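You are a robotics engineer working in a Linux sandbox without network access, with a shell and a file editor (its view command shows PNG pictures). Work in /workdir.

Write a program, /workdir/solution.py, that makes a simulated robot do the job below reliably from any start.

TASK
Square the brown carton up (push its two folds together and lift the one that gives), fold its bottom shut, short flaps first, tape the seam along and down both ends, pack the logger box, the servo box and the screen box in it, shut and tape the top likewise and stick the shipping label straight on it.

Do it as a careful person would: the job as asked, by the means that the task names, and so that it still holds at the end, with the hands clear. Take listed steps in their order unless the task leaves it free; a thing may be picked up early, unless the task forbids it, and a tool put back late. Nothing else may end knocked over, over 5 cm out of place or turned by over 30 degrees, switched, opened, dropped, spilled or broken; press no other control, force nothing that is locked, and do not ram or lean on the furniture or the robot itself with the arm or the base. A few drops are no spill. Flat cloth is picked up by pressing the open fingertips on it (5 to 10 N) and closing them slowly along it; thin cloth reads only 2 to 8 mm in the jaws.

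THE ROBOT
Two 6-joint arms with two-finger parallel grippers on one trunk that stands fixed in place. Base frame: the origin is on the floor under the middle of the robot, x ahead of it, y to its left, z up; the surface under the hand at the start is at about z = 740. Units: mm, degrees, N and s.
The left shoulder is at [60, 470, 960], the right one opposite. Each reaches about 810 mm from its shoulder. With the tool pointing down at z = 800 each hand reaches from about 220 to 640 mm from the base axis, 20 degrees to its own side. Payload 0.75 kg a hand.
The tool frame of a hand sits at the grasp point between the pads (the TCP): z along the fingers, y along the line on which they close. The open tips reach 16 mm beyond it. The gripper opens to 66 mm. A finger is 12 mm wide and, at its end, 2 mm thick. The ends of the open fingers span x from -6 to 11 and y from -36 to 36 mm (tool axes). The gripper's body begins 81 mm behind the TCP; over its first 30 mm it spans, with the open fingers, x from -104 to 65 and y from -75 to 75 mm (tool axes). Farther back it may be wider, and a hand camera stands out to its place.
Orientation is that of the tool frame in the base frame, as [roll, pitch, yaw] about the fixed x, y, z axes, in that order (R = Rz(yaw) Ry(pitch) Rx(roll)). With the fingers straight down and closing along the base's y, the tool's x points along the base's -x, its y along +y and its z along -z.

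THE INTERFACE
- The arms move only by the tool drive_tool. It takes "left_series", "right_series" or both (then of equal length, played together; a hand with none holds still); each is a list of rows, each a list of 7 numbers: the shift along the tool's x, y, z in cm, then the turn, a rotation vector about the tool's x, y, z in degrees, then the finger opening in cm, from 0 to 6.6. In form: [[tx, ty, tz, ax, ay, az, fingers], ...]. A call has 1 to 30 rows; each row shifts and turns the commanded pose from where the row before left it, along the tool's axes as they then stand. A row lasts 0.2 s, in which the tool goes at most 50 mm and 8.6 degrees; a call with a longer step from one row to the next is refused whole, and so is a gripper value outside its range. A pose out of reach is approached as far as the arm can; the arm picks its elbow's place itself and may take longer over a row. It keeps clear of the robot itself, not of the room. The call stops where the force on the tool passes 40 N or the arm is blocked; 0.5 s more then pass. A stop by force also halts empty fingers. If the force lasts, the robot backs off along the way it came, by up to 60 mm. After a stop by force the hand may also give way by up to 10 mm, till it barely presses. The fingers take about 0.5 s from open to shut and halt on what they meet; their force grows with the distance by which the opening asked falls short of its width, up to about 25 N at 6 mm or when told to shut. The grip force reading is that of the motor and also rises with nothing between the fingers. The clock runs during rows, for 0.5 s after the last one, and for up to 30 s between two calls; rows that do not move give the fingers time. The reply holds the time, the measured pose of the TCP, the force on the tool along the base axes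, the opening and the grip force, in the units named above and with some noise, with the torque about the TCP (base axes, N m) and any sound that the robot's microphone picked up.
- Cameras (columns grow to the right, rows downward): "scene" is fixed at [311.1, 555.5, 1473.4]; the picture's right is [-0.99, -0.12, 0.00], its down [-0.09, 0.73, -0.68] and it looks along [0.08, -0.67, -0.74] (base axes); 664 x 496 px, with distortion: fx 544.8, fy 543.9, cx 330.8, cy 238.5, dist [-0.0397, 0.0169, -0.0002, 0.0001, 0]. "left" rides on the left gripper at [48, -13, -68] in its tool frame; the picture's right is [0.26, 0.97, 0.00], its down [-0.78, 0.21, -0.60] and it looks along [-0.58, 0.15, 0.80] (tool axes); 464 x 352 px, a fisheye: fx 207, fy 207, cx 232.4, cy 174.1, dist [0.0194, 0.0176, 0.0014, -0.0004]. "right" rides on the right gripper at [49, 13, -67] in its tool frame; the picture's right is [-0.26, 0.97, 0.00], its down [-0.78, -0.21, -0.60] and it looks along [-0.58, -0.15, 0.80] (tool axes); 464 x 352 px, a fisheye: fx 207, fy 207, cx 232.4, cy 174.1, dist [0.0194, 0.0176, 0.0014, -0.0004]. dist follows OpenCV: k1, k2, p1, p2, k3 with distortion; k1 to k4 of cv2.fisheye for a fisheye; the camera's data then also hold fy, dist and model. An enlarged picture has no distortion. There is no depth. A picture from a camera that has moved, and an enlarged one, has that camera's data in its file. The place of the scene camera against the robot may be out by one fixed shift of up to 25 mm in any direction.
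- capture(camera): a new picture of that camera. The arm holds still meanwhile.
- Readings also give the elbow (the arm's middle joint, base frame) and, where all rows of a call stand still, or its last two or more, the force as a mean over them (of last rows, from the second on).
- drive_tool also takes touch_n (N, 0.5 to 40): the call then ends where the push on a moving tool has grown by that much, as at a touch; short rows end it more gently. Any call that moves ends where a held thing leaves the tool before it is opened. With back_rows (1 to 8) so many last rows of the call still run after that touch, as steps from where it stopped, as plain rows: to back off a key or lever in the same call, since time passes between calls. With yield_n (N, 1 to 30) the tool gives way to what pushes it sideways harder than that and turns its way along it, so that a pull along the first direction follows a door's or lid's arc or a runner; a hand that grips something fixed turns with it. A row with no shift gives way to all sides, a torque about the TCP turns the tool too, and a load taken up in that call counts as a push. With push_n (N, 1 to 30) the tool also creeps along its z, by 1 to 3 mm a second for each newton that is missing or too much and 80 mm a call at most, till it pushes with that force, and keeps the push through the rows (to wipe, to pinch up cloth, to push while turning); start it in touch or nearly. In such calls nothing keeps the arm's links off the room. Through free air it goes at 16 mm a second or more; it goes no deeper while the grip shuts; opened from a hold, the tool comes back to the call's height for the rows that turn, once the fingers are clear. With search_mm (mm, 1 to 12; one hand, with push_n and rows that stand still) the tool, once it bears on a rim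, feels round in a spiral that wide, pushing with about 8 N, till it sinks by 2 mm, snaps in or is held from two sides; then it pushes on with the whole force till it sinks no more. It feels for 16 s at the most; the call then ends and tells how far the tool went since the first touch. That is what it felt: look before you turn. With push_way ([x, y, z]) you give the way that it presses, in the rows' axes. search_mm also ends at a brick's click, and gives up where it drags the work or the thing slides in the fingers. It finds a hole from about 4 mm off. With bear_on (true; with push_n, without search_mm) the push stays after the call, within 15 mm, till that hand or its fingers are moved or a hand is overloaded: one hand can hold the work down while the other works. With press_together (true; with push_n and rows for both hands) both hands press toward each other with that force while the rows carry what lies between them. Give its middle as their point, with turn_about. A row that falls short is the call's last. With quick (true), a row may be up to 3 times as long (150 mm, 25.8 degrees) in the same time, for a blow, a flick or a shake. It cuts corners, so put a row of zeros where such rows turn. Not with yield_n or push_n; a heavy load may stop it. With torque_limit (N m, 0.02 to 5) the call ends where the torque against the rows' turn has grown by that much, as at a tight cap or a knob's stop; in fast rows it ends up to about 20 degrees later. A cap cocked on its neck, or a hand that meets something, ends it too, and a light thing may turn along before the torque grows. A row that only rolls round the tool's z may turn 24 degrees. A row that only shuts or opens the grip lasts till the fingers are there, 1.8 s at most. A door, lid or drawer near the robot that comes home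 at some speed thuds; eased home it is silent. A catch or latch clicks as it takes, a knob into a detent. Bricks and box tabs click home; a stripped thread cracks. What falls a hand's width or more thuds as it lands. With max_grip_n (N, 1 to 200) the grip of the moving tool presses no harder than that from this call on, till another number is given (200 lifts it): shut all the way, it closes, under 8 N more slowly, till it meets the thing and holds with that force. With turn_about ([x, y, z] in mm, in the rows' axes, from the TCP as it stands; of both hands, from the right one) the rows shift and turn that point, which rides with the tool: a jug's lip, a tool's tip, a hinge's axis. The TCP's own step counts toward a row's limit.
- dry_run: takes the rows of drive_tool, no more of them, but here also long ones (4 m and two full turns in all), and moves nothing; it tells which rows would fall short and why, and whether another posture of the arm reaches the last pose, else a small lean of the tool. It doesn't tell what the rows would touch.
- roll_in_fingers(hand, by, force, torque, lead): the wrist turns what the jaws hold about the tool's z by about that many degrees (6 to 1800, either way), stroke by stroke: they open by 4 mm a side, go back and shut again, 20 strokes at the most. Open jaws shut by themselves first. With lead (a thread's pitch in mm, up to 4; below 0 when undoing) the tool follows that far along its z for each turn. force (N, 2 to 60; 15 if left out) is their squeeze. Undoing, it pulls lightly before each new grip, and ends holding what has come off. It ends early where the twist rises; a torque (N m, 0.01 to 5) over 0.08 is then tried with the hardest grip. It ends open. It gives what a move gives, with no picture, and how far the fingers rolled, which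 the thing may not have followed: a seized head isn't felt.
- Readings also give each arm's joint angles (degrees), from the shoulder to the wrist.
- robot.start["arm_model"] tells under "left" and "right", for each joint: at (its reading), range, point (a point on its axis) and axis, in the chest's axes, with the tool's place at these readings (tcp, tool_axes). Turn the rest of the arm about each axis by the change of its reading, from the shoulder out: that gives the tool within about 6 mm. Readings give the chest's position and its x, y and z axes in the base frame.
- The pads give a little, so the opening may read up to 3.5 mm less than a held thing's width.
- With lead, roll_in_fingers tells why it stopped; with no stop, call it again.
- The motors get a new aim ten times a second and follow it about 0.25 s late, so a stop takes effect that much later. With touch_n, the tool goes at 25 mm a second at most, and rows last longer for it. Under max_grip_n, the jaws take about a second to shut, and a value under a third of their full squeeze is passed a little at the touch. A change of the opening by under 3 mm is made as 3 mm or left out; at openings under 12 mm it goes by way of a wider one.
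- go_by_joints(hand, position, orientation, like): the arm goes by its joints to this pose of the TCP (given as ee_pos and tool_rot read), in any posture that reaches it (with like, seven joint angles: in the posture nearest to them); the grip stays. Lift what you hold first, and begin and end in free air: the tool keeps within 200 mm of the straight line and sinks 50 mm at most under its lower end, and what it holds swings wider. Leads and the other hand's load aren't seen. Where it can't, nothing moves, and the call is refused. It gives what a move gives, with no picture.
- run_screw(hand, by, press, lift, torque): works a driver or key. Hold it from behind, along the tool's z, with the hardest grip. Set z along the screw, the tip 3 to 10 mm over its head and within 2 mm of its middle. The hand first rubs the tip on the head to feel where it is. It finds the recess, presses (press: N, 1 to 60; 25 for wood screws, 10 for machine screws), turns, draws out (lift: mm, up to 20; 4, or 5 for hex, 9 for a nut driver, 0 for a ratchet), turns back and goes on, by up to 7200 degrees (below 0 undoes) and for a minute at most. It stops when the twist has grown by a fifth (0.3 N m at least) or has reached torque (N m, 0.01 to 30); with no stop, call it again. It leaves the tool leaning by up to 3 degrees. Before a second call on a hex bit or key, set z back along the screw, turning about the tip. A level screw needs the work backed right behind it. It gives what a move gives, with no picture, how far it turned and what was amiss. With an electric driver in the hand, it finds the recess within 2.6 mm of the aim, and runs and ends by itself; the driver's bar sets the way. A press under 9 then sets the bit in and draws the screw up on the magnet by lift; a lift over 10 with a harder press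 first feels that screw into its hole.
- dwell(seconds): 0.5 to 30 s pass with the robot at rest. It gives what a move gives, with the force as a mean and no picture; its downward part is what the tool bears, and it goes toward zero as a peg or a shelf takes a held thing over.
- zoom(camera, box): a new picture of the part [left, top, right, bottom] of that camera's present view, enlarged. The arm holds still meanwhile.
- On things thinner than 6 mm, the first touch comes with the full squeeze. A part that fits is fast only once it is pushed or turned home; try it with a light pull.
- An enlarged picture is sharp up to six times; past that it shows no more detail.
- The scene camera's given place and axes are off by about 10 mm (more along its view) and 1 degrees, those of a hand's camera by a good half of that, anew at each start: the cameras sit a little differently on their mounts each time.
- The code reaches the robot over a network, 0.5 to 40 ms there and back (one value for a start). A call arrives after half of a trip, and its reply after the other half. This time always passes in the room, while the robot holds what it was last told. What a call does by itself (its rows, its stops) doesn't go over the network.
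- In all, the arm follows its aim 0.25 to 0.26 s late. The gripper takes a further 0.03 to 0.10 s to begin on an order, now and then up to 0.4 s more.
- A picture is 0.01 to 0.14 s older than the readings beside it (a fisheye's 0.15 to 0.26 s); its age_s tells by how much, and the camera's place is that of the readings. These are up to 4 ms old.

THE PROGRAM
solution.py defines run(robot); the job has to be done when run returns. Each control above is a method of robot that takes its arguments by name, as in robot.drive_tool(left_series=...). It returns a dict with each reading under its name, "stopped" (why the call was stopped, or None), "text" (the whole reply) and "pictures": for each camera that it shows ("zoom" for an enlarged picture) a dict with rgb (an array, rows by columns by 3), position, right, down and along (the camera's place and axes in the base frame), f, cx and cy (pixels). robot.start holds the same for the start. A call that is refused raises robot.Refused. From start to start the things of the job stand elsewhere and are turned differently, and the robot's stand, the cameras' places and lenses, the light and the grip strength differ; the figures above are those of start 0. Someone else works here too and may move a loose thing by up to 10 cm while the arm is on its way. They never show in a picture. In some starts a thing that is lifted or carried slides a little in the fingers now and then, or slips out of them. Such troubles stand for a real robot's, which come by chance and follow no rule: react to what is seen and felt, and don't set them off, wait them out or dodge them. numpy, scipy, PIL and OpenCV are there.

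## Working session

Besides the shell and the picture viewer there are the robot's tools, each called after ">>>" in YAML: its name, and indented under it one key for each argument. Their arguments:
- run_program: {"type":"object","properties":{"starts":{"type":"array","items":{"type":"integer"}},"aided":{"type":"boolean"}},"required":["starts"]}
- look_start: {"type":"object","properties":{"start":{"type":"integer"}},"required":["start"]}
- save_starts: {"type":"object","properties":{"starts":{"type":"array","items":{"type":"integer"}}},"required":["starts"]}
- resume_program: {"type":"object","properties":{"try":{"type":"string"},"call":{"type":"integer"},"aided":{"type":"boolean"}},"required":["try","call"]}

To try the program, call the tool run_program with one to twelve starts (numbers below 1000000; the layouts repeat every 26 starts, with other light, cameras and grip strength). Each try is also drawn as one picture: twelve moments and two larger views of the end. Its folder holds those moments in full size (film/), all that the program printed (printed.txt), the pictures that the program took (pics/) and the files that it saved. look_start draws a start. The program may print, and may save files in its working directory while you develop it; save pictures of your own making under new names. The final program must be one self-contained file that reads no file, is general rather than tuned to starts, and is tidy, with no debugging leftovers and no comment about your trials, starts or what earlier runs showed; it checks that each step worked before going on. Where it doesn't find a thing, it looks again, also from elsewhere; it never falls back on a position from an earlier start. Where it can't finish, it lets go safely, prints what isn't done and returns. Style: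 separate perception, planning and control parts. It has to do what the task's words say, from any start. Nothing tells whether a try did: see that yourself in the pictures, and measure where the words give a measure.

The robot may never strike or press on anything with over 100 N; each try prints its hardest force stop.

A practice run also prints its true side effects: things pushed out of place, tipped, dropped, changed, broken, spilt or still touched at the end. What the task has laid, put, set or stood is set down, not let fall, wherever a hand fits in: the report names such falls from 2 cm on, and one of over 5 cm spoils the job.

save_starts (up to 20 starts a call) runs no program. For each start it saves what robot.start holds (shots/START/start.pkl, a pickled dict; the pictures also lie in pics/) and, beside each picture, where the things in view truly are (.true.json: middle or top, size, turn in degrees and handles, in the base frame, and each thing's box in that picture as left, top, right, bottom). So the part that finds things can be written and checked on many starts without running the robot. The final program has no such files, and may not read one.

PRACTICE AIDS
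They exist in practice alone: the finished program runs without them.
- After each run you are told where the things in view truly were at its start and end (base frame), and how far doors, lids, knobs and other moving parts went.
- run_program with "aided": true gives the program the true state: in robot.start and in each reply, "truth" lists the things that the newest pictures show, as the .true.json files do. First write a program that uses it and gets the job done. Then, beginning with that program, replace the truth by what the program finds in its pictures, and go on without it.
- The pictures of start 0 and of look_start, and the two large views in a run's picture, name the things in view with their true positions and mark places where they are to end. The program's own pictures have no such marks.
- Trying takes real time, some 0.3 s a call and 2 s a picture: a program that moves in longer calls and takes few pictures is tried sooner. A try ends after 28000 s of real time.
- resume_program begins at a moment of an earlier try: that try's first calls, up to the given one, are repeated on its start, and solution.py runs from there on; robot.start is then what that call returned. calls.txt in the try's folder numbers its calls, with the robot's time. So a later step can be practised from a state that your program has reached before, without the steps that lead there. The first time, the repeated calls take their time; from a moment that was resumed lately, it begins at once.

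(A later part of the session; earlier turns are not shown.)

```bash
cd /workdir; sed -n 1,420p dev/job2.py
```

```text
from ways import *
from itertools import chain as chained

SOLE = vec(0, -43, 0)


class Worker(Control):
    """The two hands with their cameras."""

    def __init__(self, robot):
        super().__init__(robot)
        self.eyes = {s: Eye(self[s], robot.start['pictures'][s]) for s in SIDES}
        self.scene = Scene()
        self.held = {s: () for s in SIDES}
        self.overview = []

    def obstacles(self):
        wall = min(-600, self.scene['tape gun'].state[1] - 140)
        return [*ROOM, *self.scene.blocks(), (Pose((0, wall - 300, 1000)), vec(1500, 300, 1000)),
                (Pose((500, 0, TABLE)), vec(1000, 1500, 40 if self.scene.known else 80))]

    def body(self, side):
        return balls(side, self[side].q + self[side].offset, self.held[side])

    def travel(self, side, end):
        """Go to these joint angles round all that is known."""
        for _ in range(3):
            q = self[side].q + self[side].offset
            vias = [q, *route(side, q, end, self.obstacles(), self.body(OTHER[side]), self.held[side])]
            if all(self.jump(side, fk(side, q), q) for a, b in zip(vias, vias[1:]) for q in hops(side, a, b)):
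                return
        raise Failed(f'the {side} arm is blocked')

    def fingers(self, wait=3, **grip):
        self.move(dict.fromkeys(grip), grip=grip, wait=wait)

    def enter(self, side, path, grip=None):
        """Go to the first pose of path by the joints, in the posture that suits the whole path."""
        room, joints = posture(side, path)
        self.log('enter', side, round(room), *joints[:1]) #dbg
        if room < 0:
            raise Failed(f'the {side} hand cannot reach {path[-1].p.round()}')
        if grip is not None and grip != self[side].grip:
            self.fingers(0, **{side: grip})
        self.travel(side, joints[0])

    def park(self, *sides):
        for s in sides:
            q = ik(s, Pose((300, SIGN[s] * 400, 1000), DOWN), NATURAL)
            if np.abs(q - self[s].q).max() > 10:
                self.travel(s, q)

    def ease(self, *sides):
        for s in sides:
            self[s].ease()

    def look(self, side):
        self.call('dwell', seconds=.5)
        return View(self.eyes[side], self.call('capture', camera=side)['pictures'][side]['rgb'], self.body(OTHER[side]))

    def look_from(self, side, target, bearing, distance=320, dip=55):
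        """A view of the target from about that bearing, in a list; the list is empty if there is no such place for the hand."""
        for off, more in product((0, 15, -15, 30, -30), (0, -10)):
            room, joints = posture(side, [lookout(side, target, bearing + off, distance, dip + more)], NATURAL)
            if room > 3 and clearance(balls(side, joints[0], self.held[side]), self.obstacles(), self.body(OTHER[side])) > 35:
                self.travel(side, joints[0])
                return [self.look(side)]
        return []

    def look_over(self, sides=SIDES, poses=dict.fromkeys(SIDES, ())):
        """Views of the whole table, with one arm out of the way at a time."""
        views = []
        for s in sides:
            self.park(*set(sides) - {s})
            for q in poses[s]:
                self.travel(s, vec(*q))
                views.append(self.look(s))
            for x, y, way in PATCHES[s]:
                views += self.look_from(s, vec(x, y, TABLE), way, 340, 60)
        self.park('right')
        return views

    def locate(self, name, sides=SIDES):
        """Look for a thing where it was, then all over the table."""
        thing = self.scene[name]
        target = vec(*thing.state[:2], TABLE)
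        side = min(sides, key=lambda s: norm(target - shoulder(s)))
        self.park(*set(sides) - {side})
        views = self.look_from(side, target, bearing(side, target))
        if not (views and (self.scene.track(name, views) or self.scene.find(name, views)) or self.scene.find(name, self.look_over(sides))):
            raise Failed(f'the {name} is not to be found')

    def still_there(self, name, *sides, doubt=1):
        """Whether the hands, from where they are, see the thing about where it was."""
        before = self.scene[name].state
        seen = self.scene.track(name, [self.look(s) for s in sides], doubt=doubt)
        self.compare(name) #dbg
        return seen and np.abs(self.scene[name].state - before)[:3].max() < 6

    def watch_carton(self, reaches=(14, 10, 6, 4, 3, 2)):
        """Measure the carton from both sides; False if it is not as it was believed to be."""
        carton, views = self.scene['carton'], []
        target = carton.blocks()[0].mean(0)
        for way in (65, 20):
            for s in SIDES:
                views += self.look_from(s, target, -SIGN[s] * way, 380, 45)
            if views and self.scene.track('carton', views, reaches) and carton.share > .6:
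                self.compare('carton') #dbg
                return True
        self.compare('carton') #dbg
        return False

    def locate_carton(self):
        if not (self.watch_carton() or self.scene.find('carton', self.look_over()) and self.watch_carton()):
            raise Failed('the carton is not to be found')


class Job(Worker):
    def steps(self):
        return [('finding the things', self.survey), ('making room', self.make_room), ('squaring the carton', self.square),
                ('standing the carton up', self.stand_up), *self.closing('bottom'), ('turning the carton over', self.turn_over),
                ('bringing the carton before the robot', lambda: self.carry(desk(self.opening().p[2]))),
                *((f'packing the {name}', partial(self.pack, name)) for name in BOXES), *self.closing('top'),
                ('making way to the label', self.shove), ('taking the label', self.take_label), ('sticking the label on', self.stick_label)]

    def closing(self, end):
        return [(f'folding the short {end} flaps', self.fold_flaps),
                ('bringing the carton to the tape gun', lambda: self.carry(bench(self.opening().p[2]), end == 'top')),
                (f'taping the {end}', self.seal)]

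    def survey(self):
        self.fingers(0, left=66, right=66)
        for _ in range(2):
            self.overview += self.look_over(SIDES, SURVEY)
            missing = self.scene.survey(self.overview)
            self.keep('survey', self.overview) #dbg
            for n in self.scene.things: self.compare(n) #dbg
            if not missing:
                return
        raise Failed(f'the {missing[0]} is not to be found')

    def box(self, name):
        return self.scene[name].shape(self.scene[name].state)[0][0]

    def carry_box(self, name, way):
        """Take a box and set it down as planned; False if it had moved or got away."""
        side, size, arm = way.side, way.size, self[way.side]
        planned = self.box(name)
        self.park(OTHER[side])
        self.enter(side, way.rise, 66)
        if not self.still_there(name, side):
            return False
        take, (above, put) = self.box(name) @ planned.inv() @ way.rise[1], way.descent
        self.move({side: take - take.R[:, 2] * 25})
        self.trim(side)
        if self.move({side: take}, speed=50):
            self.trim(side)
            self.show('at box', side) #dbg
            self.fingers(4, **{side: 0})
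            self.log('gap', arm.gap) #dbg
        holding = lambda: abs(arm.gap - size[1]) < 8 and arm.grip == 0
        if holding():
            arm.load = (.1, 20 * Z)
            self.move({side: take + Z * 35}, speed=100)
            for before, q in zip(way.swing, way.swing[1:]):
                if holding() and norm(q - before) > 1:
                    self.jump(side, fk(side, q), q)
        placed = holding()
        if placed:
            self.trim(side, tol=2)
            self.in_hand(name, side) #dbg
            self.move({side: put + Z * 15}, speed=80)
            self.trim(side, free=[Z], tries=1)
            self.move({side: put}, speed=40)
            self.show('put', side) #dbg
            placed = holding()
            self.scene[name].state = flat(way.end)
        arm.load = (0, Z)
        self.fingers(**{side: min(66, size[1] + 9)})
        self.move({side: [put + Z * 30, above] if placed else arm.goal + Z * 40}, speed=100)
        return placed

    def push_box(self, name, side, path, end):
        """Sweep a box round on the table with one open finger."""
        planned = self.box(name)
        self.park(OTHER[side])
        self.enter(side, path, 66)
        if self.still_there(name, side):
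            _, start, stop = (self.box(name) @ planned.inv() @ p for p in path)
            self.move({side: start + Z * 25})
            self.trim(side)
            self.move({side: start}, speed=40)
            self.trim(side)
            self.show('beside', side) #dbg
            self.move({side: stop}, speed=40)
            self.show('pushed', side) #dbg
            self.move({side: [back := stop - unit(stop.p - start.p) * 6, back + Z * 60]}, speed=80)
            self.scene[name].state = flat(end)

    def stage(self, astray, reserved):
        """Bring the boxes that are astray to places from which they can be packed."""
        for _ in range(8):
            names = [n for n in BOXES if astray(n)]
            carton = self.scene.blocks(*(n for n in self.scene.things if n != 'carton'))
            lifts = ((n, plan_staging(n, self.box(n), self.scene.blocks(n, 'carton'), carton, reserved, self.scene.bare)) for n in names)
            pushes = ((n, plan_push(n, self.box(n), self.scene.blocks(n), self.scene.bare)) for n in names)
            name, way = next(((n, w) for n, w in chained(lifts, pushes) if w), (None, None))
            if way is None:
                self.log('left', names) #dbg
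                return
            if isinstance(way, Transfer):
                self.log('stage', name, way.side, way.end.p, 'room', way.room, 'tilt', np.degrees(np.arccos(-way.rise[1].R[2, 2])), len(way.swing)) #dbg
                if self.carry_box(name, way) and self.still_there(name, way.side):
                    continue
            else:
                self.log('push', name, way[0], self.scene[name].state, flat(way[2])) #dbg
                self.push_box(name, *way)
            self.locate(name)
            self.compare(name) #dbg

    def make_room(self):
        """Clear the boxes from the middle of the table and bring the flat carton there."""
        carton = self.scene['carton']
        within = lambda name, blocks: clearance(footprint(name, self.box(name)), blocks) < 0
        for _ in range(5):
            start = stand(carton.state)
            if norm(start.p - FLAT.p) < 25 and abs(carton.state[2] + 90) < 8:
                break
            grips, end = plan_slide(start, ROOM[1:] + self.scene.blocks('carton', *BOXES))
            reserved = WORK + [(p @ Pose((35, 0, 0)), vec(270, 125, 100)) for p in slide_way(start, end)]
            self.stage(lambda n: within(n, reserved), reserved)
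            self.slide(start, end, grips)
            self.locate_carton()
        else:
            raise Failed('the flat carton does not come to the middle')
        self.stage(lambda n: within(n, WORK) or not plan_packing(n, self.box(n), desk(833), self.scene.blocks(n, 'carton')), WORK)

    def slide(self, start, end, grips):
        """Clamp the flat carton between its folds and carry it just above the table."""
        self.log('grips', grips['left'].p, grips['left'].R[:, 2], grips['right'].p, grips['right'].R[:, 0]) #dbg
        hands = lambda carton, out=0: {s: carton @ (grips[s] - X * SIGN[s] * out) for s in SIDES}
        way = [p + Z * 8 for p in filled(slide_way(start, end))]
        self.park(*SIDES)
        for s in SIDES:
            self.enter(s, [hands(start, 8)[s] + Z * 70] + [hands(p)[s] for p in way], 0)
        if not self.still_there('carton', *SIDES):
            return
        start = stand(self.scene['carton'].state)
        self.move({s: p + Z * 12 for s, p in hands(start, 8).items()}, speed=80)
        self.trim(*SIDES)
        self.move(hands(start, 6), speed=30)
        self.trim(*SIDES, tol=1)
        self.show('beside') #dbg
        press = lambda poses: {s: ([p.R[:, 0] * SIGN[s] * 8 for p in poses], TIP) for s in SIDES}
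        self.move(hands(start), speed=20)
        self.move(hands(start), push=press([start]), wait=2)
        self.show('clamped') #dbg
        self.move({s: [hands(p)[s] for p in way] for s in SIDES}, push=press(way), speed=70, spin=15)
        self.show('carried') #dbg
        self.move(hands(end), speed=30)
        self.scene['carton'].state = vec(*end.p[:2], -90, 2.5)
        self.ease(*SIDES)
        self.move(hands(end))
        self.move({s: [p + Z * 3, p + Z * 80] for s, p in hands(end, 15).items()}, speed=80)

    def square(self):
        carton = self.scene['carton']
        for height in (7.5, 6, 9, 7.5, 5, 8.5):
            if carton.state[3] < 10:
                self.push_folds(height)
            carton.spread[3] = 10
            if self.watch_carton() and carton.state[3] > 80:
                return
            carton.state[3], carton.spread[3] = 2.5, .1
            self.locate_carton()
            self.make_room()
        raise Failed('the folds do not give')

    def push_folds(self, height):
        """Push the folds together, lift the right one and lead it over until the creases keep the carton square."""
        left, right, carton = self['left'], self['right'], self.scene['carton']
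        self.park(*SIDES)
        for s in SIDES:
            self.enter(s, [stand(carton.state) @ fold_tips(s, 10, z, -12) for z in (80, 0)], 0)
        if not self.still_there('carton', *SIDES):
            return
        frame = stand(carton.state)
        u, v = frame.R[:, 0], frame.R[:, 1]
        tips = lambda z: {s: frame @ fold_tips(s, out, z, -12) for s, out in (('left', 5), ('right', 14))}
        self.move(tips(12), speed=80)
        self.trim(*SIDES)
        self.move(tips(-2), speed=30)
        height += right.pose.at(0, 0, 16)[2] - TABLE
        self.log('tip on table', left.pose.at(0, 0, 16)[2] - TABLE, right.pose.at(0, 0, 16)[2] - TABLE) #dbg
        self.move({'right': frame @ fold_tips('right', 6, height, -12)}, speed=30)
        self.trim('right', tol=.6)
        for out in range(-1, -60, -3):
            for arm in (left, right):
                arm.fix[:3] -= .5 * v * (arm.error[:3] @ v)
            right.fix[2] -= .5 * right.error[2]
            self.move({'right': frame @ fold_tips('right', out, height, -12), 'left': left.goal + u * 1.5 * (out < -9)}, speed=30, relax=False)
            if (right.force - left.force) @ u > 43:
                break
        self.show(f'pushed {out}'); self.flaps() #dbg
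        self.move({'right': right.goal + Z * 24}, speed=15, relax=False)
        self.show('lifted'); self.flaps() #dbg
        tip = right.pose.at(0, 0, 16)
        hinge = tip - Z * (tip[2] - TABLE - 4.5) - u * np.sqrt(150 ** 2 - (tip[2] - TABLE - 4.5) ** 2)

        def arc(angle, r=142):
            tilt = np.interp(angle, (90, 140), (47, 22))
            return finger(hinge + r * (u * cosd(angle) + Z * sind(angle)), axes(-u * sind(tilt) - Z * cosd(tilt), x=-v))
        def lead(angles):
            for angle in angles:
                right.fix[:3] -= .4 * v * (right.error[:3] @ v)
                self.move({'right': arc(angle)}, speed=50, relax=False)
        self.ease(*SIDES)
        stop = left.pose - Z * 2
        for angle, force in ((18, 12), (28, 9), (40, 4), (52, 0)):
            self.move({'right': arc(angle), 'left': stop}, push={s: (SIGN[s] * force * u, TIP) for s in SIDES}, speed=30, relax=False)
            self.show(angle); self.flaps() #dbg
        lead((66, 80, 95))
        self.show('upright'); self.flaps() #dbg
        self.move({'left': [stop - u * 15 + Z * 15, stop - u * 140 + Z * 220]})
        lead((108, 120, 130, 138))
        self.show('over'); self.flaps() #dbg
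        self.call('dwell', seconds=20)
        self.move({'right': [arc(a, min(143 + (138 - a) * .7, 175)) for a in range(130, 55, -10)]}, speed=60)
        self.move({'right': right.goal + Z * 60})
        carton.state = vec(*(hinge - 110 * u + 12 * v)[:2], carton.state[2], 92)

    def quarter_turn(self, start, end, wall, point, grip, roll):
        """Clamp the carton between the fingertips of both hands on the walls at +-wall, and set it down turned."""
        up = start.R[2] * cosd(roll) + end.R[2] * sind(roll)
        out = {s: unit(wall) * SIGN[s] * np.sign(end.R[1] @ wall) for s in SIDES}
        grips = {s: finger(point + out[s] * (norm(wall) + 1), axes(-out[s] * cosd(8) - up * sind(8), x=-up)) for s in SIDES}
        hands = lambda carton, gap=0: {s: carton @ (grips[s] + out[s] * gap) for s in SIDES}
        way = [start + Z * 30] + [start.toward(end, k / 8) + Z * (30 + 25 * sind(180 * k / 8)) for k in range(1, 9)]
        press = lambda poses: {s: ([-p.R @ out[s] * 10 for p in poses], TIP) for s in SIDES}
        for s in SIDES:
            self.enter(s, [hands(start, 45)[s] + Z * 60] + [hands(p)[s] for p in (start, *way, end)], grip)
        self.move(hands(start, 14))
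        self.trim(*SIDES)
        self.move(hands(start), speed=30)
        self.move(hands(start), push=press([start]), wait=2)
        self.show('clamped') #dbg
        self.move({s: [hands(p)[s] for p in way] for s in SIDES}, push=press(way), speed=100)
        self.show('up') #dbg
        self.move(hands(end), speed=40)
        self.ease(*SIDES)
        self.move(hands(end))
        self.move(hands(end, 25), speed=80)
        self.move({s: self[s].goal + Z * 90 for s in SIDES})

    def stand_up(self):
        carton = self.scene['carton']
        start = stand(carton.state, TABLE + BOARD) @ Pose(vec(cosd(carton.state[3]), 0, sind(carton.state[3])) * 75)
        end = Pose(desk(TABLE + 120.5).p, UPRIGHT)
        self.quarter_turn(start, end, 113.5 * X, vec(0, 0, 25), 66, 45)
        self.scene.set_carton(UPRIGHT, end.p[2], 0, (*end.p[:2], 0, 90, 0, 0, 0, 0))
        self.locate_carton()

    def opening(self):
        """Frame in the middle of the upper creases: x toward the far long wall, y along the seam."""
        carton = self.scene['carton']
        return stand(carton.state, carton.level + 45.5)

    def approach(self, paths, grip):
        """Bring the hands to the start of their paths, given in the opening's frame, and see that the carton is still there."""
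        for _ in range(3):
            for s, path in paths.items():
                self.enter(s, [self.opening() @ p for p in path], grip[s])
            if self.still_there('carton', *paths, doubt=.1):
                return self.opening()
            self.locate_carton()
        raise Failed('the carton does not stay in its place')

    def fold_flaps(self):
        """Fold the short flaps, and the near long flap over them so that it keeps them down."""
        carton = self.scene['carton']
        top = self.approach({s: [pinch(s, 160, 56, 110, 32, 38, 66)] + [pinch(s, *p) for p in PINCH] for s in SIDES}, dict.fromkeys(SIDES, 66))
        self.move({s: [top @ pinch(s, 160, 56, 70, 32, 38, 66), top @ pinch(s, *PINCH[0])] for s in SIDES})
        self.trim(*SIDES)
        for step in PINCH[1:]:
            if not self.follow({s: [top @ pinch(s, *step)] for s in SIDES}, speed=60, grip=dict.fromkeys(SIDES, step[5])):
                raise Failed('the short flaps jam')
            if step[0] in (85, 63, 60, 56, 52): self.show(step[0]); self.flaps() #dbg
        press = lambda angle, lift=0: top @ iron(flap_point(-1, angle, a=25) + Z * lift, 20, 23)
        self.leave_pinch('left', top)
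        carton.state[4:] = 40, 85, 0, 85
        self.enter('left', [press(39, 80) + top.R[:, 1] * 130, press(39, 30), press(39), press(90)], 66)
        self.move({'left': [press(39, 30), press(39, 10)]})
        self.trim('left')
        self.move({'left': press(41)}, push={'left': (-7 * Z, SOLE)}, speed=30, relax=False)
        self.show('held'); self.flaps() #dbg
        self.leave_pinch('right', top)
        self.follow({'left': [press(angle) for angle in range(50, 91, 10)]}, speed=60)
        self.show('ironed'); self.flaps() #dbg
        self.call('dwell', seconds=15)
        self.ease('left')
        self.move({'left': [press(70), press(55), press(45, 10), press(45, 60)]}, speed=50)
        self.move({'left': press(45, 100) + top.R[:, 1] * 130})
        carton.state[4:] = 48, 80, 0, 80
        self.locate_carton()

    def leave_pinch(self, side, top):
        arm, out = self[side], SIGN[side] * top.R[:, 1]
        arm.ease()
        pose = arm.pose + arm.pose.R[:, 1] * np.sign(arm.pose.R[2, 1]) * 22 + top.R @ vec(3, 0, 3)
        self.move({side: pose}, grip={side: 56}, speed=50, wait=1)
        pose += top.R @ vec(15, 0, 6)
        self.move({side: pose}, speed=60)
        self.trim(side, tol=2, tries=1)
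        self.move({side: [pose + out * 50 + Z * 3, pose + out * 120 + Z * 15, pose + out * 140 + Z * 100]}, speed=100)

    def carry(self, end, loaded=False):
        """Move the open carton by its far flap till its opening is at end."""
        arm, carton = self['right'], self.scene['carton']
        for _ in range(4):
            miss = self.opening().minus(end)
```

```bash
cd /workdir; sed -n 420,680p dev/job2.py
```

```text
            miss = self.opening().minus(end)
            if norm(miss[:3]) < 8 and abs(miss[5]) < 3:
                return
            lift = 4 if loaded else 10
            path, grasp = plan_carry(self.opening(), end, lift)
            self.park('left')
            top = self.approach({'right': [self.opening().inv() @ p for p in path]}, {'right': 36})
            path, grasp = plan_carry(top, end, lift)
            self.move({'right': path[1] + Z * 45})
            self.trim('right')
            self.move({'right': path[1]}, speed=80)
            self.trim('right')
            self.fingers(5, right=1)
            self.log('pinched', arm.gap, arm.squeeze) #dbg
            arm.load = (.09, grasp.local(-45 * Z))
            self.move({'right': path[2:-1]}, speed=80)
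            self.trim('right', free=[Z])
            arm.load = (0, Z)
            self.move({'right': path[-1]}, speed=40)
            self.fingers(right=30)
            self.move({'right': path[-1] + Z * 80}, speed=100)
            carton.state[:3] = flat(end)
            self.locate_carton()
        raise Failed('the carton does not come to its place')

    def seal(self):
        """Shut the long flaps and tape them, once more if the tape is not seen all along the seam and down both ends."""
        for _ in range(3):
            self.shut_long_flaps()
            self.take_gun()
            self.save('gun%d' % self.n) #dbg
            self.tape()
            self.return_gun()
            near, seam, far = self.tape_seen()
            self.log('TAPE', near, seam, far) #dbg
            if min(near, far) > 30 and seam > 205:
                return
            self.locate_carton()
        raise Failed('the tape does not stick')

    def shut_long_flaps(self):
        """Fold both long flaps down and leave the left hand on them."""
        upright = axes(-Z, x=-Y)
        pin = lambda angle, off=0: finger(flap_point(-1, angle, 55, -40, off), across(40), -2)
        hook = lambda angle, off=0: finger(flap_point(1, angle, 59, 70, off), upright, 18 * upright[0, 1])
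        hold = lambda x, lift=0: iron(vec(x, -40, 2 + lift))
        top = self.approach({'left': [pin(45, 20) + Z * 100, pin(45), pin(90), hold(38)], 'right': [hook(0, 10) + Z * 100, hook(0), hook(45), hook(90)]},
                            {'left': 0, 'right': 36})
        near, far = self.scene['carton'].state[[4, 6]]
        self.move({'left': top @ pin(min(near, 45), 14), 'right': top @ hook(0, 10) + Z * 30})
        self.trim(*SIDES)
        self.follow({'left': [top @ pin(angle) for angle in range(45, 91, 15)]}, speed=40)
        self.move({'left': None}, push={'left': (-8 * Z, TIP)}, wait=1, relax=False)
        self.show('pinned'); self.flaps() #dbg
        self.move({'right': top @ hook(0, 10)}, speed=60)
        self.follow({'right': [top @ hook(angle) for angle in range(0, 91, 10)]}, speed=50)
        self.move({'right': None}, push={'right': (-8 * Z, TIP)}, wait=1, relax=False)
        self.show('both'); self.flaps() #dbg
        self.ease('left')
        self.move({'left': top @ pin(90, 30)}, speed=60)
        self.move({'left': [top @ hold(-30, 25), top @ hold(38, 20)]}, grip={'left': 66}, speed=100)
        self.trim('left')
        self.move({'left': top @ hold(38)}, push={'left': (-10 * Z, SOLE)}, speed=30, relax=False)
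        self.ease('right')
        self.move({'right': [self['right'].goal + Z * 40, self['right'].goal + Z * 130 + top.R[:, 0] * 90]}, speed=80)
        self.scene['carton'].state[4:] = 90
        self.show('left only'); self.flaps() #dbg
        self.scene.track('carton', self.look_from('right', top.p, 20, 300, 55), doubt=.3)
        self.compare('carton') #dbg

    def take_gun(self):
        arm, gun = self['right'], self.scene['tape gun']
        for _ in range(3):
            self.enter('right', [stand(gun.state, TABLE + 29) @ GUN_GRASP + Z * z for z in (110, 0)], 44)
            if self.still_there('tape gun', 'right', doubt=.3):
                break
            self.locate('tape gun', ['right'])
        self.gun_grasp = grasp = stand(gun.state, TABLE + 29) @ GUN_GRASP
        self.move({'right': grasp + Z * 45})
        self.trim('right')
        self.move({'right': grasp}, speed=50)
        self.trim('right')
        self.fingers(4, right=0)
        self.log('gap', arm.gap); self.look('right') #dbg
        arm.load = (.33, GUN_HELD.at(25, -5, 0))
        self.move({'right': grasp + Z * 150}, speed=50)
        self.peek() #dbg

    def roll(self, top, *steps, speed=60):
        """Lead the gun's roller through (along, height, pitch, give, facing, force); the hand keeps its place but for a push down."""
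        arm = self['right']
        pushes = [-top.R @ vec(0, cosd(facing), sind(facing)) * force for *_, facing, force in steps]
        if not self.move({'right': [top @ rolling(*step[:4]) for step in steps]}, push={'right': (pushes, GUN_HELD.at(ROLLER))}, speed=speed, relax=False):
            raise Failed('the tape gun is stopped')
        error = arm.error
        error[:3] += np.cross(np.radians(error[3:]), arm.pose.R @ GUN_HELD.at(ROLLER))
        self.log('roll', np.array(steps[-1], float), 'e', error[:3] @ top.R, error[3:] @ top.R, 'F', arm.force @ top.R, 'gap', arm.gap) #dbg
        error = arm.error
        error[2] *= steps[-1][4] != 90
        arm.fix -= .6 * error

    def tape(self):
        """Roll tape up the far end, along the seam and down the near end, while the left hand keeps the carton down."""
        left, right, top = self['left'], self['right'], self.opening()
        hold = lambda x, a, lift=0: top @ iron(vec(x, a, 2 + lift))
        over = lambda a, z, pitch, x=0: top @ (rolling(a, z, pitch) + X * x)
        self.move({'right': [right.goal + Z * 110, over(60, 140, 20, 110), over(140, 70, 40, 50), over(145, 20, 72), over(136, -48, 79)]}, speed=120)
        self.trim('right')
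        self.peek() #dbg
        self.roll(top, (125, -50, 78, 0, 0, 0))
        self.roll(top, (125, -50, 78, 3, 0, 6), (125, -26, 75, 7, 0, 6), (125, -2, 71, 11, 0, 6), (123, 7, 70, 11, 25, 8), (118, 11.5, 71, 10, 50, 11),
                  (110, 13.3, 74, 8, 75, 12), (95, 13.3, 78, 4, 90, 13), speed=60)
        self.peek() #dbg
        self.roll(top, (45, 13.3, 78, 4, 90, 13))
        left.ease()
        self.move({'left': left.pose + Z * 25}, speed=50)
        self.move({'left': [hold(-70, -40, 30), hold(-70, 70, 30)]}, speed=120)
        self.roll(top, (-70, 13.3, 78, 4, 90, 13))
        self.move({'left': hold(25, 70, 20)}, speed=120)
        self.trim('left')
        self.move({'left': hold(25, 70)}, push={'left': (-12 * Z, SOLE)}, speed=30, relax=False)
        self.peek() #dbg
        self.roll(top, (-110, 13.3, 78, 0, 90, 12), (-132, 8, 76, 0, 90, 8), speed=50)
        right.ease()
        self.roll(top, (-140, 2, 60, 0, 180, 0), (-133, -7, 37, 0, 180, 0))
        self.trim('right')
        self.roll(top, (-125, -7, 37, 0, 180, 0))
        self.peek() #dbg
        self.roll(top, (-125, -10, 38, -4, 180, 7), (-125, -48, 41, -11, 180, 7), speed=70)
        self.peek() #dbg
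        for pitch in (51, 55, 59):
            if 'snap' in self.reply['text']:
                break
            self.roll(top, (-125, -48, pitch, -11, 180, 5))
        self.peek() #dbg
        right.ease()
        self.move({'right': [over(-145, -46, 48), over(-150, 50, 52)]}, speed=100)
        left.ease()
        self.move({'left': left.pose + Z * 70}, speed=100)
        self.park('left')

    def tape_seen(self):
        """Lengths of tape on the near end, the seam and the far end."""
        top = self.opening()
        way = atand(top.R[1, 1], top.R[0, 1])
        views = self.look_from('right', top.at(0, -80, -20), way + 15, 330, 42) + self.look_from('left', top.at(0, 80, -20), way - 150, 330, 42)
        self.scene.track('carton', views, doubt=.3)
        seen = taped(views, self.opening())
        self.log('tape', ''.join('.#'[int(k)] for k in seen[::5])) #dbg
        return seen[:57].sum(), seen[57:-57].sum(), seen[-57:].sum()

    def return_gun(self):
        arm, grasp = self['right'], self.gun_grasp
        hang = lambda angle: grasp + 190 * (Z * sind(angle) - grasp.R[:, 0] * (1 - cosd(angle)))
        self.move({'right': [hang(HANG) + Z * 120, hang(HANG) + Z * 20]}, speed=130)
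        self.trim('right')
        self.peek() #dbg
        self.move({'right': [hang(HANG * k / 4) for k in range(4, -1, -1)]}, speed=50)
        arm.load = (0, Z)
        self.move({'right': None})
        self.fingers(right=44)
        self.move({'right': grasp + Z * 130}, speed=100)
        if not self.scene.track('tape gun', [self.look('right')], (14, 10, 6, 4, 3, 2)):
            self.locate('tape gun')
        self.compare('tape gun') #dbg

    def turn_over(self):
        carton = self.scene['carton']
        self.locate_carton()
        place = (345, 30, -92)
        upended = stand(place, TABLE + 113.5) @ Pose(R=turn(-90 * X))
        self.quarter_turn(self.opening() - Z * 45.5, upended, 78.5 * X, vec(0, -20, 22), 46, 15)
        self.scene.set_carton(turn(-90 * X) @ UPRIGHT, upended.p[2], 0, (*place, 90, 90, 90, 90, 90))
        self.locate_carton()
        start = stand(self.scene['carton'].state, upended.p[2]) @ Pose(R=turn(-90 * X))
        end = stand(place, TABLE + 47.3) @ Pose(R=turn(180 * X))
        self.quarter_turn(start, end, 78.5 * X, vec(0, 0, -25), 40, 45)
        self.scene.set_carton(UPRIGHT, end.p[2], 90, (*place, 90, 0, 0, 0, 0))
        self.locate_carton()

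    def pack(self, name):
        for _ in range(4):
            way = plan_packing(name, self.box(name), self.opening(), self.scene.blocks(name, 'carton'))
            if way is None:
                self.stage(lambda n: n == name and not plan_packing(n, self.box(n), self.opening(), self.scene.blocks(n, 'carton')), WORK)
            elif self.carry_box(name, way):
                self.scene.known.discard(name)
                self.look(way.side); self.compare(name); self.flaps() #dbg
                return
            else:
                self.locate(name)
        raise Failed(f'the {name} does not go into the carton')

    def shove(self):
        """Push the shut carton away from the label feeder with the open fingertips."""
        way = vec(-sind(15), cosd(15), 0)
        tips = lambda d, z=0: finger(vec(22, -117, z - 35) + way * d, axes(Y * cosd(70) - Z * sind(70), x=-Z))
        if self.opening().p[1] < 0:
            top = self.approach({'right': [tips(-20, 110), tips(-20), tips(220)]}, {'right': 66})
            self.move({'right': top @ tips(-20)})
            self.trim('right')
            self.move({'right': top @ tips(220)}, speed=70)
            self.show('shoved'); self.flaps() #dbg
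            self.move({'right': [top @ tips(200), top @ tips(190, 110)]})
            self.scene['carton'].state[:2] = top.at(way * 220)[:2]
        self.locate_carton()

    def take_label(self):
        label = self.scene['label']
        grasp = lambda back=0, z=0: stand(label.state, TABLE + 75) @ finger(vec(-40 - back, 0, z), axes(X * cosd(13) - Z * sind(13), x=Y))
        self.park('left')
        self.locate('label', ['right'])
        self.compare('label') #dbg
        self.enter('right', [grasp(30, 60), grasp(), grasp(0, 100)], 24)
        self.look('right') #dbg
        self.move({'right': grasp(30)})
        self.trim('right')
        self.move({'right': grasp()}, speed=40)
        self.trim('right')
        self.fingers(5, right=0)
        self.move({'right': [grasp(0, 12), grasp(20, 60), grasp(40, 110)]}, speed=60)
        self.look('right'); self.in_hand('label', 'right') #dbg

    def stick_label(self, x=31):
        top = self.opening()
        lay = lambda a, z, pitch: top @ finger(vec(x, a, z + 1.75), axes(Y * cosd(pitch) - Z * sind(pitch), x=-X))
        press = lambda a, z=0, across_seam=0: top @ finger(vec(x + across_seam, a, z + 2.5), turn(-25 * Z) @ across(40), -2)
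        path = [lay(-32, 90, 10), lay(-32, 50, 10), lay(-34, 38, 12), lay(-38, 22, 20), lay(-41, 10, 25)]
        self.held['right'] = [(0, 0, 60, 45)]
        self.enter('right', path)
        self.held['right'] = ()
        self.look('right'); self.in_hand('label', 'right') #dbg
        for pose in path[1:]:
            self.move({'right': pose}, speed=40)
            self.trim('right', tries=1)
        self.enter('left', [press(50, 80), press(38), press(-38)], 0)
        self.look('left'); self.look('right') #dbg

        def dab(a, across_seam=0):
            self.move({'left': press(a, 12, across_seam)}, speed=80)
            self.trim('left', tries=1)
            self.move({'left': press(a, 0, across_seam)}, push={'left': (-9 * Z, TIP)}, speed=30, wait=3, relax=False)

        def lift():
            self.ease('left')
            self.move({'left': self['left'].goal + Z * 15}, speed=60)
        dab(38)
        lift()
        dab(5)
        self.move({'right': lay(-41, 12, 25)}, grip={'right': 10}, wait=3)
        self.move({'right': lay(-75, 12, 25)}, speed=30)
        self.move({'right': lay(-110, 70, 25)}, speed=80)
        self.park('right')
        lift()
        for a, across_seam in ((-38, 0), (-45, -26), (-45, 26), (0, 26), (45, 26), (45, -26), (0, -26)):
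            dab(a, across_seam)
            lift()
        self.move({'left': press(0, 110)})
        self.look('left'); self.label_truth(top) #dbg
        self.park('left')
```

```bash
cd /workdir; cat dev/ways.py; cat dev/plan.py
```

```text
from see import *
from itertools import islice, product
from functools import cache

DOWN = axes(-Z, y=Y)
NATURAL = vec(0, 0, 0, 0, 90, 0)
OTHER = {'left': 'right', 'right': 'left'}
SURVEY = {'left': [(19, 30, 86, 48, 50, 141), (17, 38, 80, -123, -70, 12), (41, 7, 131, 92, 13, -102), (75, 21, 101, -36, 40, -80),
                   (82, 35, 69, -32, 68, 104), (46, 47, 61, 53, 77, 50)],
          'right': [(-3, 27, 91, 16, 100, -99), (-2, -40, 156, 60, 52, -28), (52, 13, 119, 126, -49, 88), (69, -16, 144, -56, 40, -30),
                    (77, 32, 84, -30, 89, 89), (29, 28, 72, 40, 92, 105)]}
PATCHES = {'left': [(560, 20, -35), (460, 190, -30), (360, 480, 0)], 'right': [(570, -170, 30), (480, -330, 10), (440, -500, 0)]}
FLAT = Pose((324, 80, TABLE), turn(-90 * Z))
WORK = [(Pose((330, 40, TABLE)), vec(145, 320, 100)), (Pose((330, -275, TABLE)), vec(45, 55, 100))]


def finger(point, R, y=0, back=0):
    """Tool pose with these axes that puts the point of a finger, y from the middle and back from its end, at point."""
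    return Pose(point - R @ vec(0, y, 16 - back), R)


def lookout(side, target, bearing, distance, dip):
    """Tool pose from which the hand's camera sees the target beside the fingers."""
    R = turn(Z * bearing) @ turn(Y * (dip - 76)) @ DOWN
    return Pose(target - distance * turn(Z * bearing) @ vec(cosd(dip), 0, -sind(dip)) - R @ vec(48, -13 * SIGN[side], -68), R)


def bearing(side, point):
    d = point - shoulder(side)
    return atand(d[1], d[0])


def path_room(side, poses, blocks, gap, held=np.zeros((0, 3))):
    """Least distance of the hand, of the points that it holds and of the arm from the blocks along a path."""
    least = np.inf
    for pose in filled(poses):
        q = ik(side, pose, None, None)
        if q is None:
            return -np.inf
        points = np.vstack([hand_points(pose, gap), np.c_[pose.at(held), np.zeros(len(held))], balls(side, q)[len(HAND_BALLS) - 1:]])
        least = min(least, clearance(points, blocks))
    return least


def corners(half):
    return np.array(list(product((-1, -.5, 0, .5, 1), (-1, 0, 1), (-1, 1)))) * half


def pad(*ys):
    """Points on the inner faces of fingers at these y."""
    return np.array([(2.5 + x * (1 + back / 14), y, 16 - back) for back in range(0, 48, 3) for x in np.linspace(-6.5, 6.5, 5) for y in ys])


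def box_grasp(size, tilt, depth=16, ahead=0):
    return finger(vec(ahead + depth * sind(tilt) / 2, 0, size[2] / 2 - depth), axes(X * sind(tilt) - Z * cosd(tilt), y=Y))


class Transfer:
    """One hand's way of taking a box by a grasp (in its frame) and setting it down elsewhere.

    It rises and descends in a straight line, and swings by the joints in between with the box's foot at height."""

    def __init__(self, side, size, grasp, start, end, height, descent=35):
        self.side, self.size, self.grasp, self.end = side, size, grasp, end
        take, put = start @ grasp, end @ grasp
        lift = lambda box: box @ grasp + Z * (height + size[2] / 2 - box.p[2])
        out = (take.p - shoulder(side)) * vec(1, 1, 0)
        self.rise = [take - take.R[:, 2] * 45 + Z * 15, take, take + Z * 35]
        self.descent = [put + Z * descent if descent else lift(end), put]
        self.room, joints = posture(side, self.rise)
        self.swing = joints[-1:]
        high = [lift(start) - unit(out) * np.clip(norm(out) - 500, 0, (height - TABLE - 45) / 2), lift(end)]
        for path in [[pose] for pose in high if pose.p[2] > take.p[2] + 50] + [self.descent]:
            if self.room > 0:
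                room, joints = posture(side, path, self.swing[-1])
                self.room, self.swing = min(self.room, room + 10 * (len(path) == 1)), self.swing + joints[:1]

    def clear(self, blocks, receiver=()):
        """Whether nothing is touched on the way; only the last descent may come near the receiver."""
        side, held, everything = self.side, self.grasp.local(corners(self.size / 2)), [*ROOM, *blocks, *receiver]
        legs = list(zip(self.swing, self.swing[1:]))
        return (self.room > 12 and all(len(hops(side, *leg)) == 1 for leg in legs) and path_room(side, self.rise[:2], everything, 66) > 3
                and path_room(side, [fk(side, q) for leg in legs for q in np.linspace(*leg, 6)], everything, 55, held) > 8
                and path_room(side, self.descent, [*ROOM, *blocks], 66) > 3)


PACKING = {'logger box': (5, -31, 0, 13, 20), 'servo box': (24, 31, 0, 12, 5), 'screen box': (10, -31, 41, 18, 15)}


def desk(z):
    return Pose((325, 0, z))


def facing(side, box):
    """The box's pose with its x axis pointing away from the arm."""
    return box if box.R[:, 0] @ (box.p - shoulder(side)) > 0 else box @ Pose(R=turn(180 * Z))


def plan_packing(name, box, top, blocks):
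    """The best way for a box from its place into the carton whose opening is top, or None."""
    size, (x, y, z, tilt, ahead) = BOXES[name][0], PACKING[name]
    end = top @ Pose((x, y, z + size[2] / 2 - 86))
    ways = [Transfer(s, size, box_grasp(size, tilt, 12, ahead), facing(s, box), end, top.p[2] + FLAP + 17, None) for s in SIDES]
    ways = [w for w in ways if w.clear(blocks, [(top - Z * 9, vec(79, 114, 84))])]
    return max(ways, key=lambda w: w.room, default=None)


def box_grasps(size, box, blocks):
    """(awkwardness, hand, the box's pose once the jaws have drawn it straight, grasp) of various ways to take a box, best first."""
    found = {}
    for side, tilt, yaw, lean, inset in product(SIDES, range(-10, 51, 10), (0, -9, 9, -17, 17), (0, -8, 8, -14, 14), (size[0] / 2, size[0] / 2 - 10, 20)):
        grasp = box_grasp(size, tilt, 15, inset - size[0] / 2)
        skew = Pose().turned(Z * yaw, grasp.p) @ Pose().turned(X * lean, grasp.p)
        start = facing(side, box) @ skew
        if norm((box.p - shoulder(side))[:2]) < 750 and (room := posture(side, [start @ grasp])[0]) > 16:
            play, shift = max((depth((skew @ (grasp + Y * k)).at(pad(33, -33)), (Pose(), size / 2)).min(), k) for k in range(-6, 7, 2))
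            start = start @ Pose(Y * shift)
            if play > 3.5 and (free := path_room(side, [start @ grasp], [*ROOM, *blocks], 66)) > 3:
                awkward = abs(tilt) + 2 * abs(yaw) + 2.5 * abs(lean) + (size[0] / 2 - inset) * .7 + 1.5 * max(0, 45 - room) + 5 * max(0, 9 - free)
                found.setdefault((side, tilt), []).append((awkward, side, start, grasp))
    best = lambda grasps: sorted(grasps, key=lambda g: g[0])
    return best(g for alike in found.values() for g in best(alike)[:3])


def plan_staging(name, box, blocks, carton, reserved, bare):
    """A way for a box to a bare spot outside the reserved blocks from which it can be packed, or None."""
    size = BOXES[name][0]

    @cache
    def spots(side):
        found = []
        for x, y in product(range(280, 620, 30), range(-380, 600, 30)):
            reach = norm(vec(x, y) - shoulder(side)[:2])
            spot = stand((x, y, bearing(side, vec(x, y, 0))), TABLE + size[2] / 2)
            points = footprint(name, spot)
            if 250 < reach < 610 and clearance(points, reserved) > 5 and clearance(points, [*blocks, *carton]) > 28 and bare(points):
                found.append((norm(spot.p - box.p) + 5 * max(0, reach - 490) - 2 * min(50, clearance(points, [*blocks, *reserved])), spot))
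        return list(islice((spot for _, spot in sorted(found, key=lambda f: f[0]) if plan_packing(name, spot, desk(833), blocks)), 6))

    ways = (Transfer(side, size, grasp, start, spot, TABLE + height) for _, side, start, grasp in box_grasps(size, box, [*blocks, *carton])[:24]
            for spot in spots(side) for height in (35, 65, 110, 200))
    return next((w for w in ways if w.clear([*blocks, *carton])), None)


def footprint(name, box):
    return np.c_[box.at(corners(BOXES[name][0] / 2)), np.zeros(30)]


def remoteness(box):
    """How far an arm has to stretch to take a box lengthwise."""
    return min(norm((box.at(end * 140, 0, 0) - shoulder(side))[:2]) for side in SIDES for end in (1, -1))


def pushed(size, box, ends, normal, step, friction=.5):
    """Poses of a box while an upright face between two ends is moved against it step by step."""
    half, way, along = size / 2 * vec(1, 1, 9), [], ends[1] - ends[0]
    for _ in range(45):
        ends = ends + step
        touches = [(d, p, normal) for p in box.at(corners(half)[[0, 4, 24, 28]]) if 0 < (p - ends[0]) @ along < along @ along
                   and 0 < (d := (ends[0] - p) @ normal) < 5]
        for p in ends:
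            inside = half - np.abs(box.local(p))
            touches.append((inside.min(), p, -np.sign(box.local(p))[inside.argmin()] * box.R[:, inside.argmin()]))
        overlap, point, into = max(touches, key=lambda t: t[0])
        if overlap > 0:
            lever, gyration = cross(Z, point - box.p), .08 * size[:2] @ size[:2]
            mobility = np.eye(3) + np.outer(lever, lever) / gyration
            force = np.linalg.solve(mobility, step)
            force = into + cross(Z, into) * np.clip(force @ cross(Z, into) / max(force @ into, .001), -friction, friction)
            force *= overlap / max(into @ mobility @ force, .3)
            box = box.nudged(np.r_[force, Z * np.degrees(lever @ force / gyration)])
        way.append(box)
    return way


def plan_push(name, box, blocks, bare):
    """(hand, its path, the box's last pose) for one open finger to sweep a far box round by a corner, or None."""
    size, found = BOXES[name][0], []
    side = min(SIDES, key=lambda s: norm(box.p - shoulder(s)))
    for corner, way, off, tilt, swing in product(corners(size / 2)[[1, 5, 25, 29]], (1, -1), range(-30, 31, 15), (38, 50), (0, 20)):
        ahead, left, _ = (heading := turn(Z * (bearing(side, box.p) + off))).T
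        touch = finger(box.at(corner) - Z * 11 + ahead * 9, heading @ turn(X * 16 * way) @ axes(X * sind(tilt) - Z * cosd(tilt), y=Y), -33 * way)
        starts = (touch - left * way * back for back in range(6, 40, 3))
        start = next((s for s in starts if depth(s.at(pad(33, -33)), (box, size / 2)).min() > 5), None)
        step = 2 * (left * way * cosd(swing) - ahead * sind(swing))
        path = lambda k: [start + Z * 45, start, start + step * k]
        free = lambda k: posture(side, path(k))[0] > 12 and path_room(side, path(k), [*ROOM, *blocks], 66) > 4
        if start and free(15):
            low = sorted((p for p in start.at(pad(-33 * way)) if p[2] < TABLE + size[2]), key=lambda p: p @ ahead)
            poses = pushed(size, box, np.array([low[0], low[-1]]), left * way, step)
            found += [(remoteness(poses[k - 1]) + k / 5, side, path(k), poses[k - 1]) for k in (15, 25, 35, 45)
                      if clearance(p := footprint(name, poses[k - 1]), blocks) > 8 and bare(p) and free(k)]
    found = [f[1:] for f in sorted(found, key=lambda f: f[0]) if f[0] < remoteness(box)][:10]
    return next((f for f in found if box_grasps(size, f[2], blocks)), found[0] if found else None)


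def slide_way(start, end):
    """Poses of the flat carton on its way: it turns late, clear of what stood beside it."""
    return [start, Pose((start.p + end.p) / 2, start.toward(end, .3).R), end]


def fold_tips(side, out=0, z=0, v=0, tilt=47):
    """A shut hand at the left or right fold of the flat carton, out from it and z above the table."""
    s = SIGN[side]
    return finger(vec(75 - s * (186 + out), v, z), axes(s * X * sind(tilt) - Z * cosd(tilt), x=-Y))


def plan_slide(start, blocks):
    """For each hand, its pose on the flat carton when they clamp it between its folds, and where they can bring it so."""
    found = []
    for v in (0, -30, 30, -60, -85):
        grips, worst, inset = {}, 25, BOARD * (abs(v) > 45)
        way = slide_way(start, FLAT + X * max(0, -v - 30))
        left = fold_tips('left', -inset, 2, v)
        options = {'left': [left.turned(Z * yaw, left.at(0, 0, 16)) for yaw in (0, 15, -15)],
                   'right': [finger(vec(264 - inset + 2 * roll, v, 5), axes(-X * sind(20) - Z * cosd(20), x=roll * X)) for roll in (1, -1)]}
        for side in SIDES:
            def merit(grip):
                near = start @ (grip - X * SIGN[side] * 8)
                return min(posture(side, [near + Z * 50] + [p @ grip for p in way])[0], 25, 2 * path_room(side, [near, start @ grip], blocks, 0))
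            grips[side] = max(options[side], key=merit)
            worst = min(worst, merit(grips[side]))
        found.append((worst - abs(v) / 10, grips, way[-1]))
    return max(found, key=lambda f: f[0])[1:]


HALF_WIDTH, HALF_LENGTH = 76.75, 111.75
PINCH = [(135, 56, 56, 32, 38, 66), (116, 56, 55, 30, 38, 66), (106, 57, 54, 28, 38, 66), (95, 58, 49, 26, 38, 66),
         (85, 60, 44, 24, 38, 66), (77, 61, 35, 22, 38, 66), (70, 62, 27, 20, 38, 66), (66, 62, 18, 20, 38, 66),
         (63, 62, 8, 20, 38, 66), (60, 63, -3, 20, 38, 66), (58, 67, -4, 20, 40, 60), (57, 71, -4, 20, 41, 50),
         (56, 73, -4, 20, 42, 40), (55, 73, -4, 20, 43, 29), (54, 73, -4, 20, 44, 19), (52, 73, -4, 20, 46, 9)]


def bench(z):
    """Where the opening has to be for the tape gun to reach along the seam and down both ends."""
    return stand((335, -150, -49) if z > 870 else (345, -125, -41), z)


def flap_point(side, angle, r=FLAP, a=0, off=0):
    """Point on the outer face of the near (-1) or far (1) long flap, r from its crease and a along the seam."""
    return vec(side * (HALF_WIDTH - r * sind(angle) + (1.75 + off) * cosd(angle)), a, r * cosd(angle) + (1.75 + off) * sind(angle))


def across(slope):
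    """Axes of the left hand when it points over the near long wall, sloping down."""
    return axes(X * cosd(slope) - Z * sind(slope), x=Y)


def iron(point, back=0, slope=24.7):
    """The open left hand with the outer face of its lower finger lying level on point."""
    return finger(point, across(slope), -35 - .4 * back, back)


def pinch(side, a, b, z, lean, roll, gap):
    """A hand at its end of the opening: the inner finger on the short flap, the outer one beyond the near flap."""
    out, up = SIGN[side] * Y, Z * cosd(roll) + X * sind(roll)
    R = axes(-up * cosd(lean) - out * sind(lean), x=-out)
    return finger(vec(-b, SIGN[side] * a, z) - (gap / 2 + 2) * cross(Y, up), R)


def plan_carry(start, end, lift):
    """Poses of the right hand that carry the open carton by its far flap, and that grasp."""
    def way(grasp):
        return [start @ grasp + Z * 70, start @ grasp] + [start.toward(end, k / 4) @ grasp + Z * lift for k in range(5)] + [end @ grasp]
    grasps = [finger(vec(HALF_WIDTH, 0, 42), axes(Y * sind(lean) - Z * cosd(lean), y=s * X)) for s in (1, -1) for lean in (0, 15, 30)]
    grasp = max(grasps, key=lambda g: min(25, posture('right', way(g))[0]) - g.R[2, 2])
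    return way(grasp), grasp


GUN_GRASP = Pose((-42, -17, -4), DOWN)
HANG = 37.5
GUN_HELD = Pose((-39, 17, 31), turn(Y * 39) @ DOWN)


def held_gun(give):
    """The tape gun in the tool's frame when it has given way between the fingers by that angle."""
    return GUN_HELD @ Pose().turned((Z - X * .55) * give, GUN_HELD.local(np.zeros(3)))


def rolling(a, z, pitch, give=0):
    """Tool pose over the opening that has the gun's roller a along the seam and at height z."""
    x, y = Y * cosd(pitch) - Z * sind(pitch), Y * sind(pitch) + Z * cosd(pitch)
    R = np.c_[x, y, cross(x, y)]
    return Pose(vec(0, a, z) - R @ ROLLER, R) @ held_gun(give).inv()
from core import *

HAND_BALLS = np.array([(0, 30, 0, 18), (0, -30, 0, 18), (0, 0, 0, 18), (0, 32, -45, 32), (0, -32, -45, 32), (0, 55, -90, 28), (0, -55, -90, 28),
                       (0, 0, -90, 35), (-88, 0, -122, 40), (-45, 0, -125, 30), (45, 0, -88, 32), (0, 0, -150, 42), (0, 0, -200, 45)], float)


FINGER = np.array([(x, y, z) for xs, ys, z in (((-4, 9), (0, 2), 16), ((-10, 14), (1, 8), 1), ((-15, 18), (1, 14), -14), ((-21, 23), (2, 20), -29),
                                               ((-28, 28), (4, 28), -52)) for x in xs for y in ys], float)
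BODY = np.array([(x, y, z) for xs, ys, zs in (((-8, 8), range(-75, 76, 25), (-71,)), ((-22, 22), range(-75, 76, 25), (-83, -106)),
                                              ((42, 65), (-24, 0, 24), (-76, -100)), ((-104,), (-25, 0, 25), (-102,)),
                                              ((-116, -72), (-25, 0, 25), (-125, -146)), ((-35, 30), (-28, 28), (-150, -200)))
                 for x in xs for y in ys for z in zs], float)


def hand_points(pose, gap):
    """Points on the outline of a hand, as balls without a radius."""
    one = FINGER + Y * gap / 2
    points = pose.at(np.vstack([one, one * vec(1, -1, 1), BODY]))
    return np.c_[points, np.zeros(len(points))]


def balls(side, q, held=()):
    """Balls (x, y, z, radius) that cover the hand, what it holds and the arm."""
    tool, points, _ = chain(side, q)
    S, elbow, wrist = points[1:4]
    hand = np.vstack([HAND_BALLS, *held])
    arm = [(*(wrist + (elbow - wrist) * t), 42) for t in (.2, .4, .6, .8, 1)] + [(*(elbow + (S - elbow) * t), 48) for t in (.2, .4)]
    return np.vstack([np.c_[tool.at(hand[:, :3]), hand[:, 3]], arm])


def depth(points, block):
    """Distance of points from a block (pose, half size); below zero inside it."""
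    d = np.abs(block[0].local(points)) - block[1]
    return np.linalg.norm(np.maximum(d, 0), axis=1) + np.minimum(d.max(1), 0)


def clearance(mine, blocks, other=None):
    gaps = [(depth(mine[:, :3], b) - mine[:, 3]).min() for b in blocks]
    if other is not None:
        gaps.append((np.linalg.norm(mine[:, None, :3] - other[:, :3], axis=2) - mine[:, 3:] - other[:, 3]).min())
    return min(gaps)


def route(side, start, end, blocks, other, held=(), margin=30):
    """Joint angles to pass through from start to end, clear of the blocks and of the other arm's balls."""
    room = lambda q: clearance(balls(side, q, held), blocks, other)
    weights = vec(3, 2.5, 2, 1, 1, .6)
    far = lambda a, b: norm((a - b) * weights)
    tight = [(q, room(q) - 2) for q in (start, end)]

    def free(a, b):
        shares = np.linspace(0, 1, int(far(a, b) / 12) + 3)[1:-1]
        for t in sorted(shares, key=lambda t: abs(t - .5) % .25):
            q = a + (b - a) * t
            if room(q) < min(margin, *(least + far(q, at) / 3 for at, least in tight)):
                return False
        return True

    if free(start, end):
        return [end]
    rng, found = np.random.default_rng(0), []
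    for n in range(1500):
        shares = np.sort(rng.uniform(-.1, 1.1, 1 + (n > 300)))
        vias = [np.clip(start + (end - start) * t + rng.normal(size=6) * min(45, 15 + n / 10), LIMITS[0] + 8, LIMITS[1] - 8) for t in shares]
        path = [start, *vias, end]
        length = sum(far(a, b) for a, b in zip(path, path[1:]))
        if all(length < f[0] for f in found) and all(room(q) > margin for q in vias) and all(free(a, b) for a, b in zip(path, path[1:])):
            found.append((length, path[1:]))
        if found and n > 120:
            return found[-1][1]
    raise Failed(f'there is no free way for the {side} arm')


def hops(side, start, end):
    """A straight way of the joints, split till the tool keeps near a straight line in each part."""
    a, b = fk(side, start).p, fk(side, end).p
    between = [(fk(side, start + (end - start) * t).p, a + (b - a) * t) for t in (.25, .5, .75)]
    if all(norm(p - line) < 110 and p[2] > min(a[2], b[2]) - 25 for p, line in between) and np.abs(end - start).max() < 150:
        return [end]
    middle = (start + end) / 2
    return hops(side, start, middle) + hops(side, middle, end)


ROOM = [(Pose((500, 0, TABLE - 100)), vec(1000, 1500, 100)), (Pose((-140, 0, 733)), vec(300, 700, 100)),
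        (Pose((1040, 0, 900)), vec(300, 1500, 250))]
```

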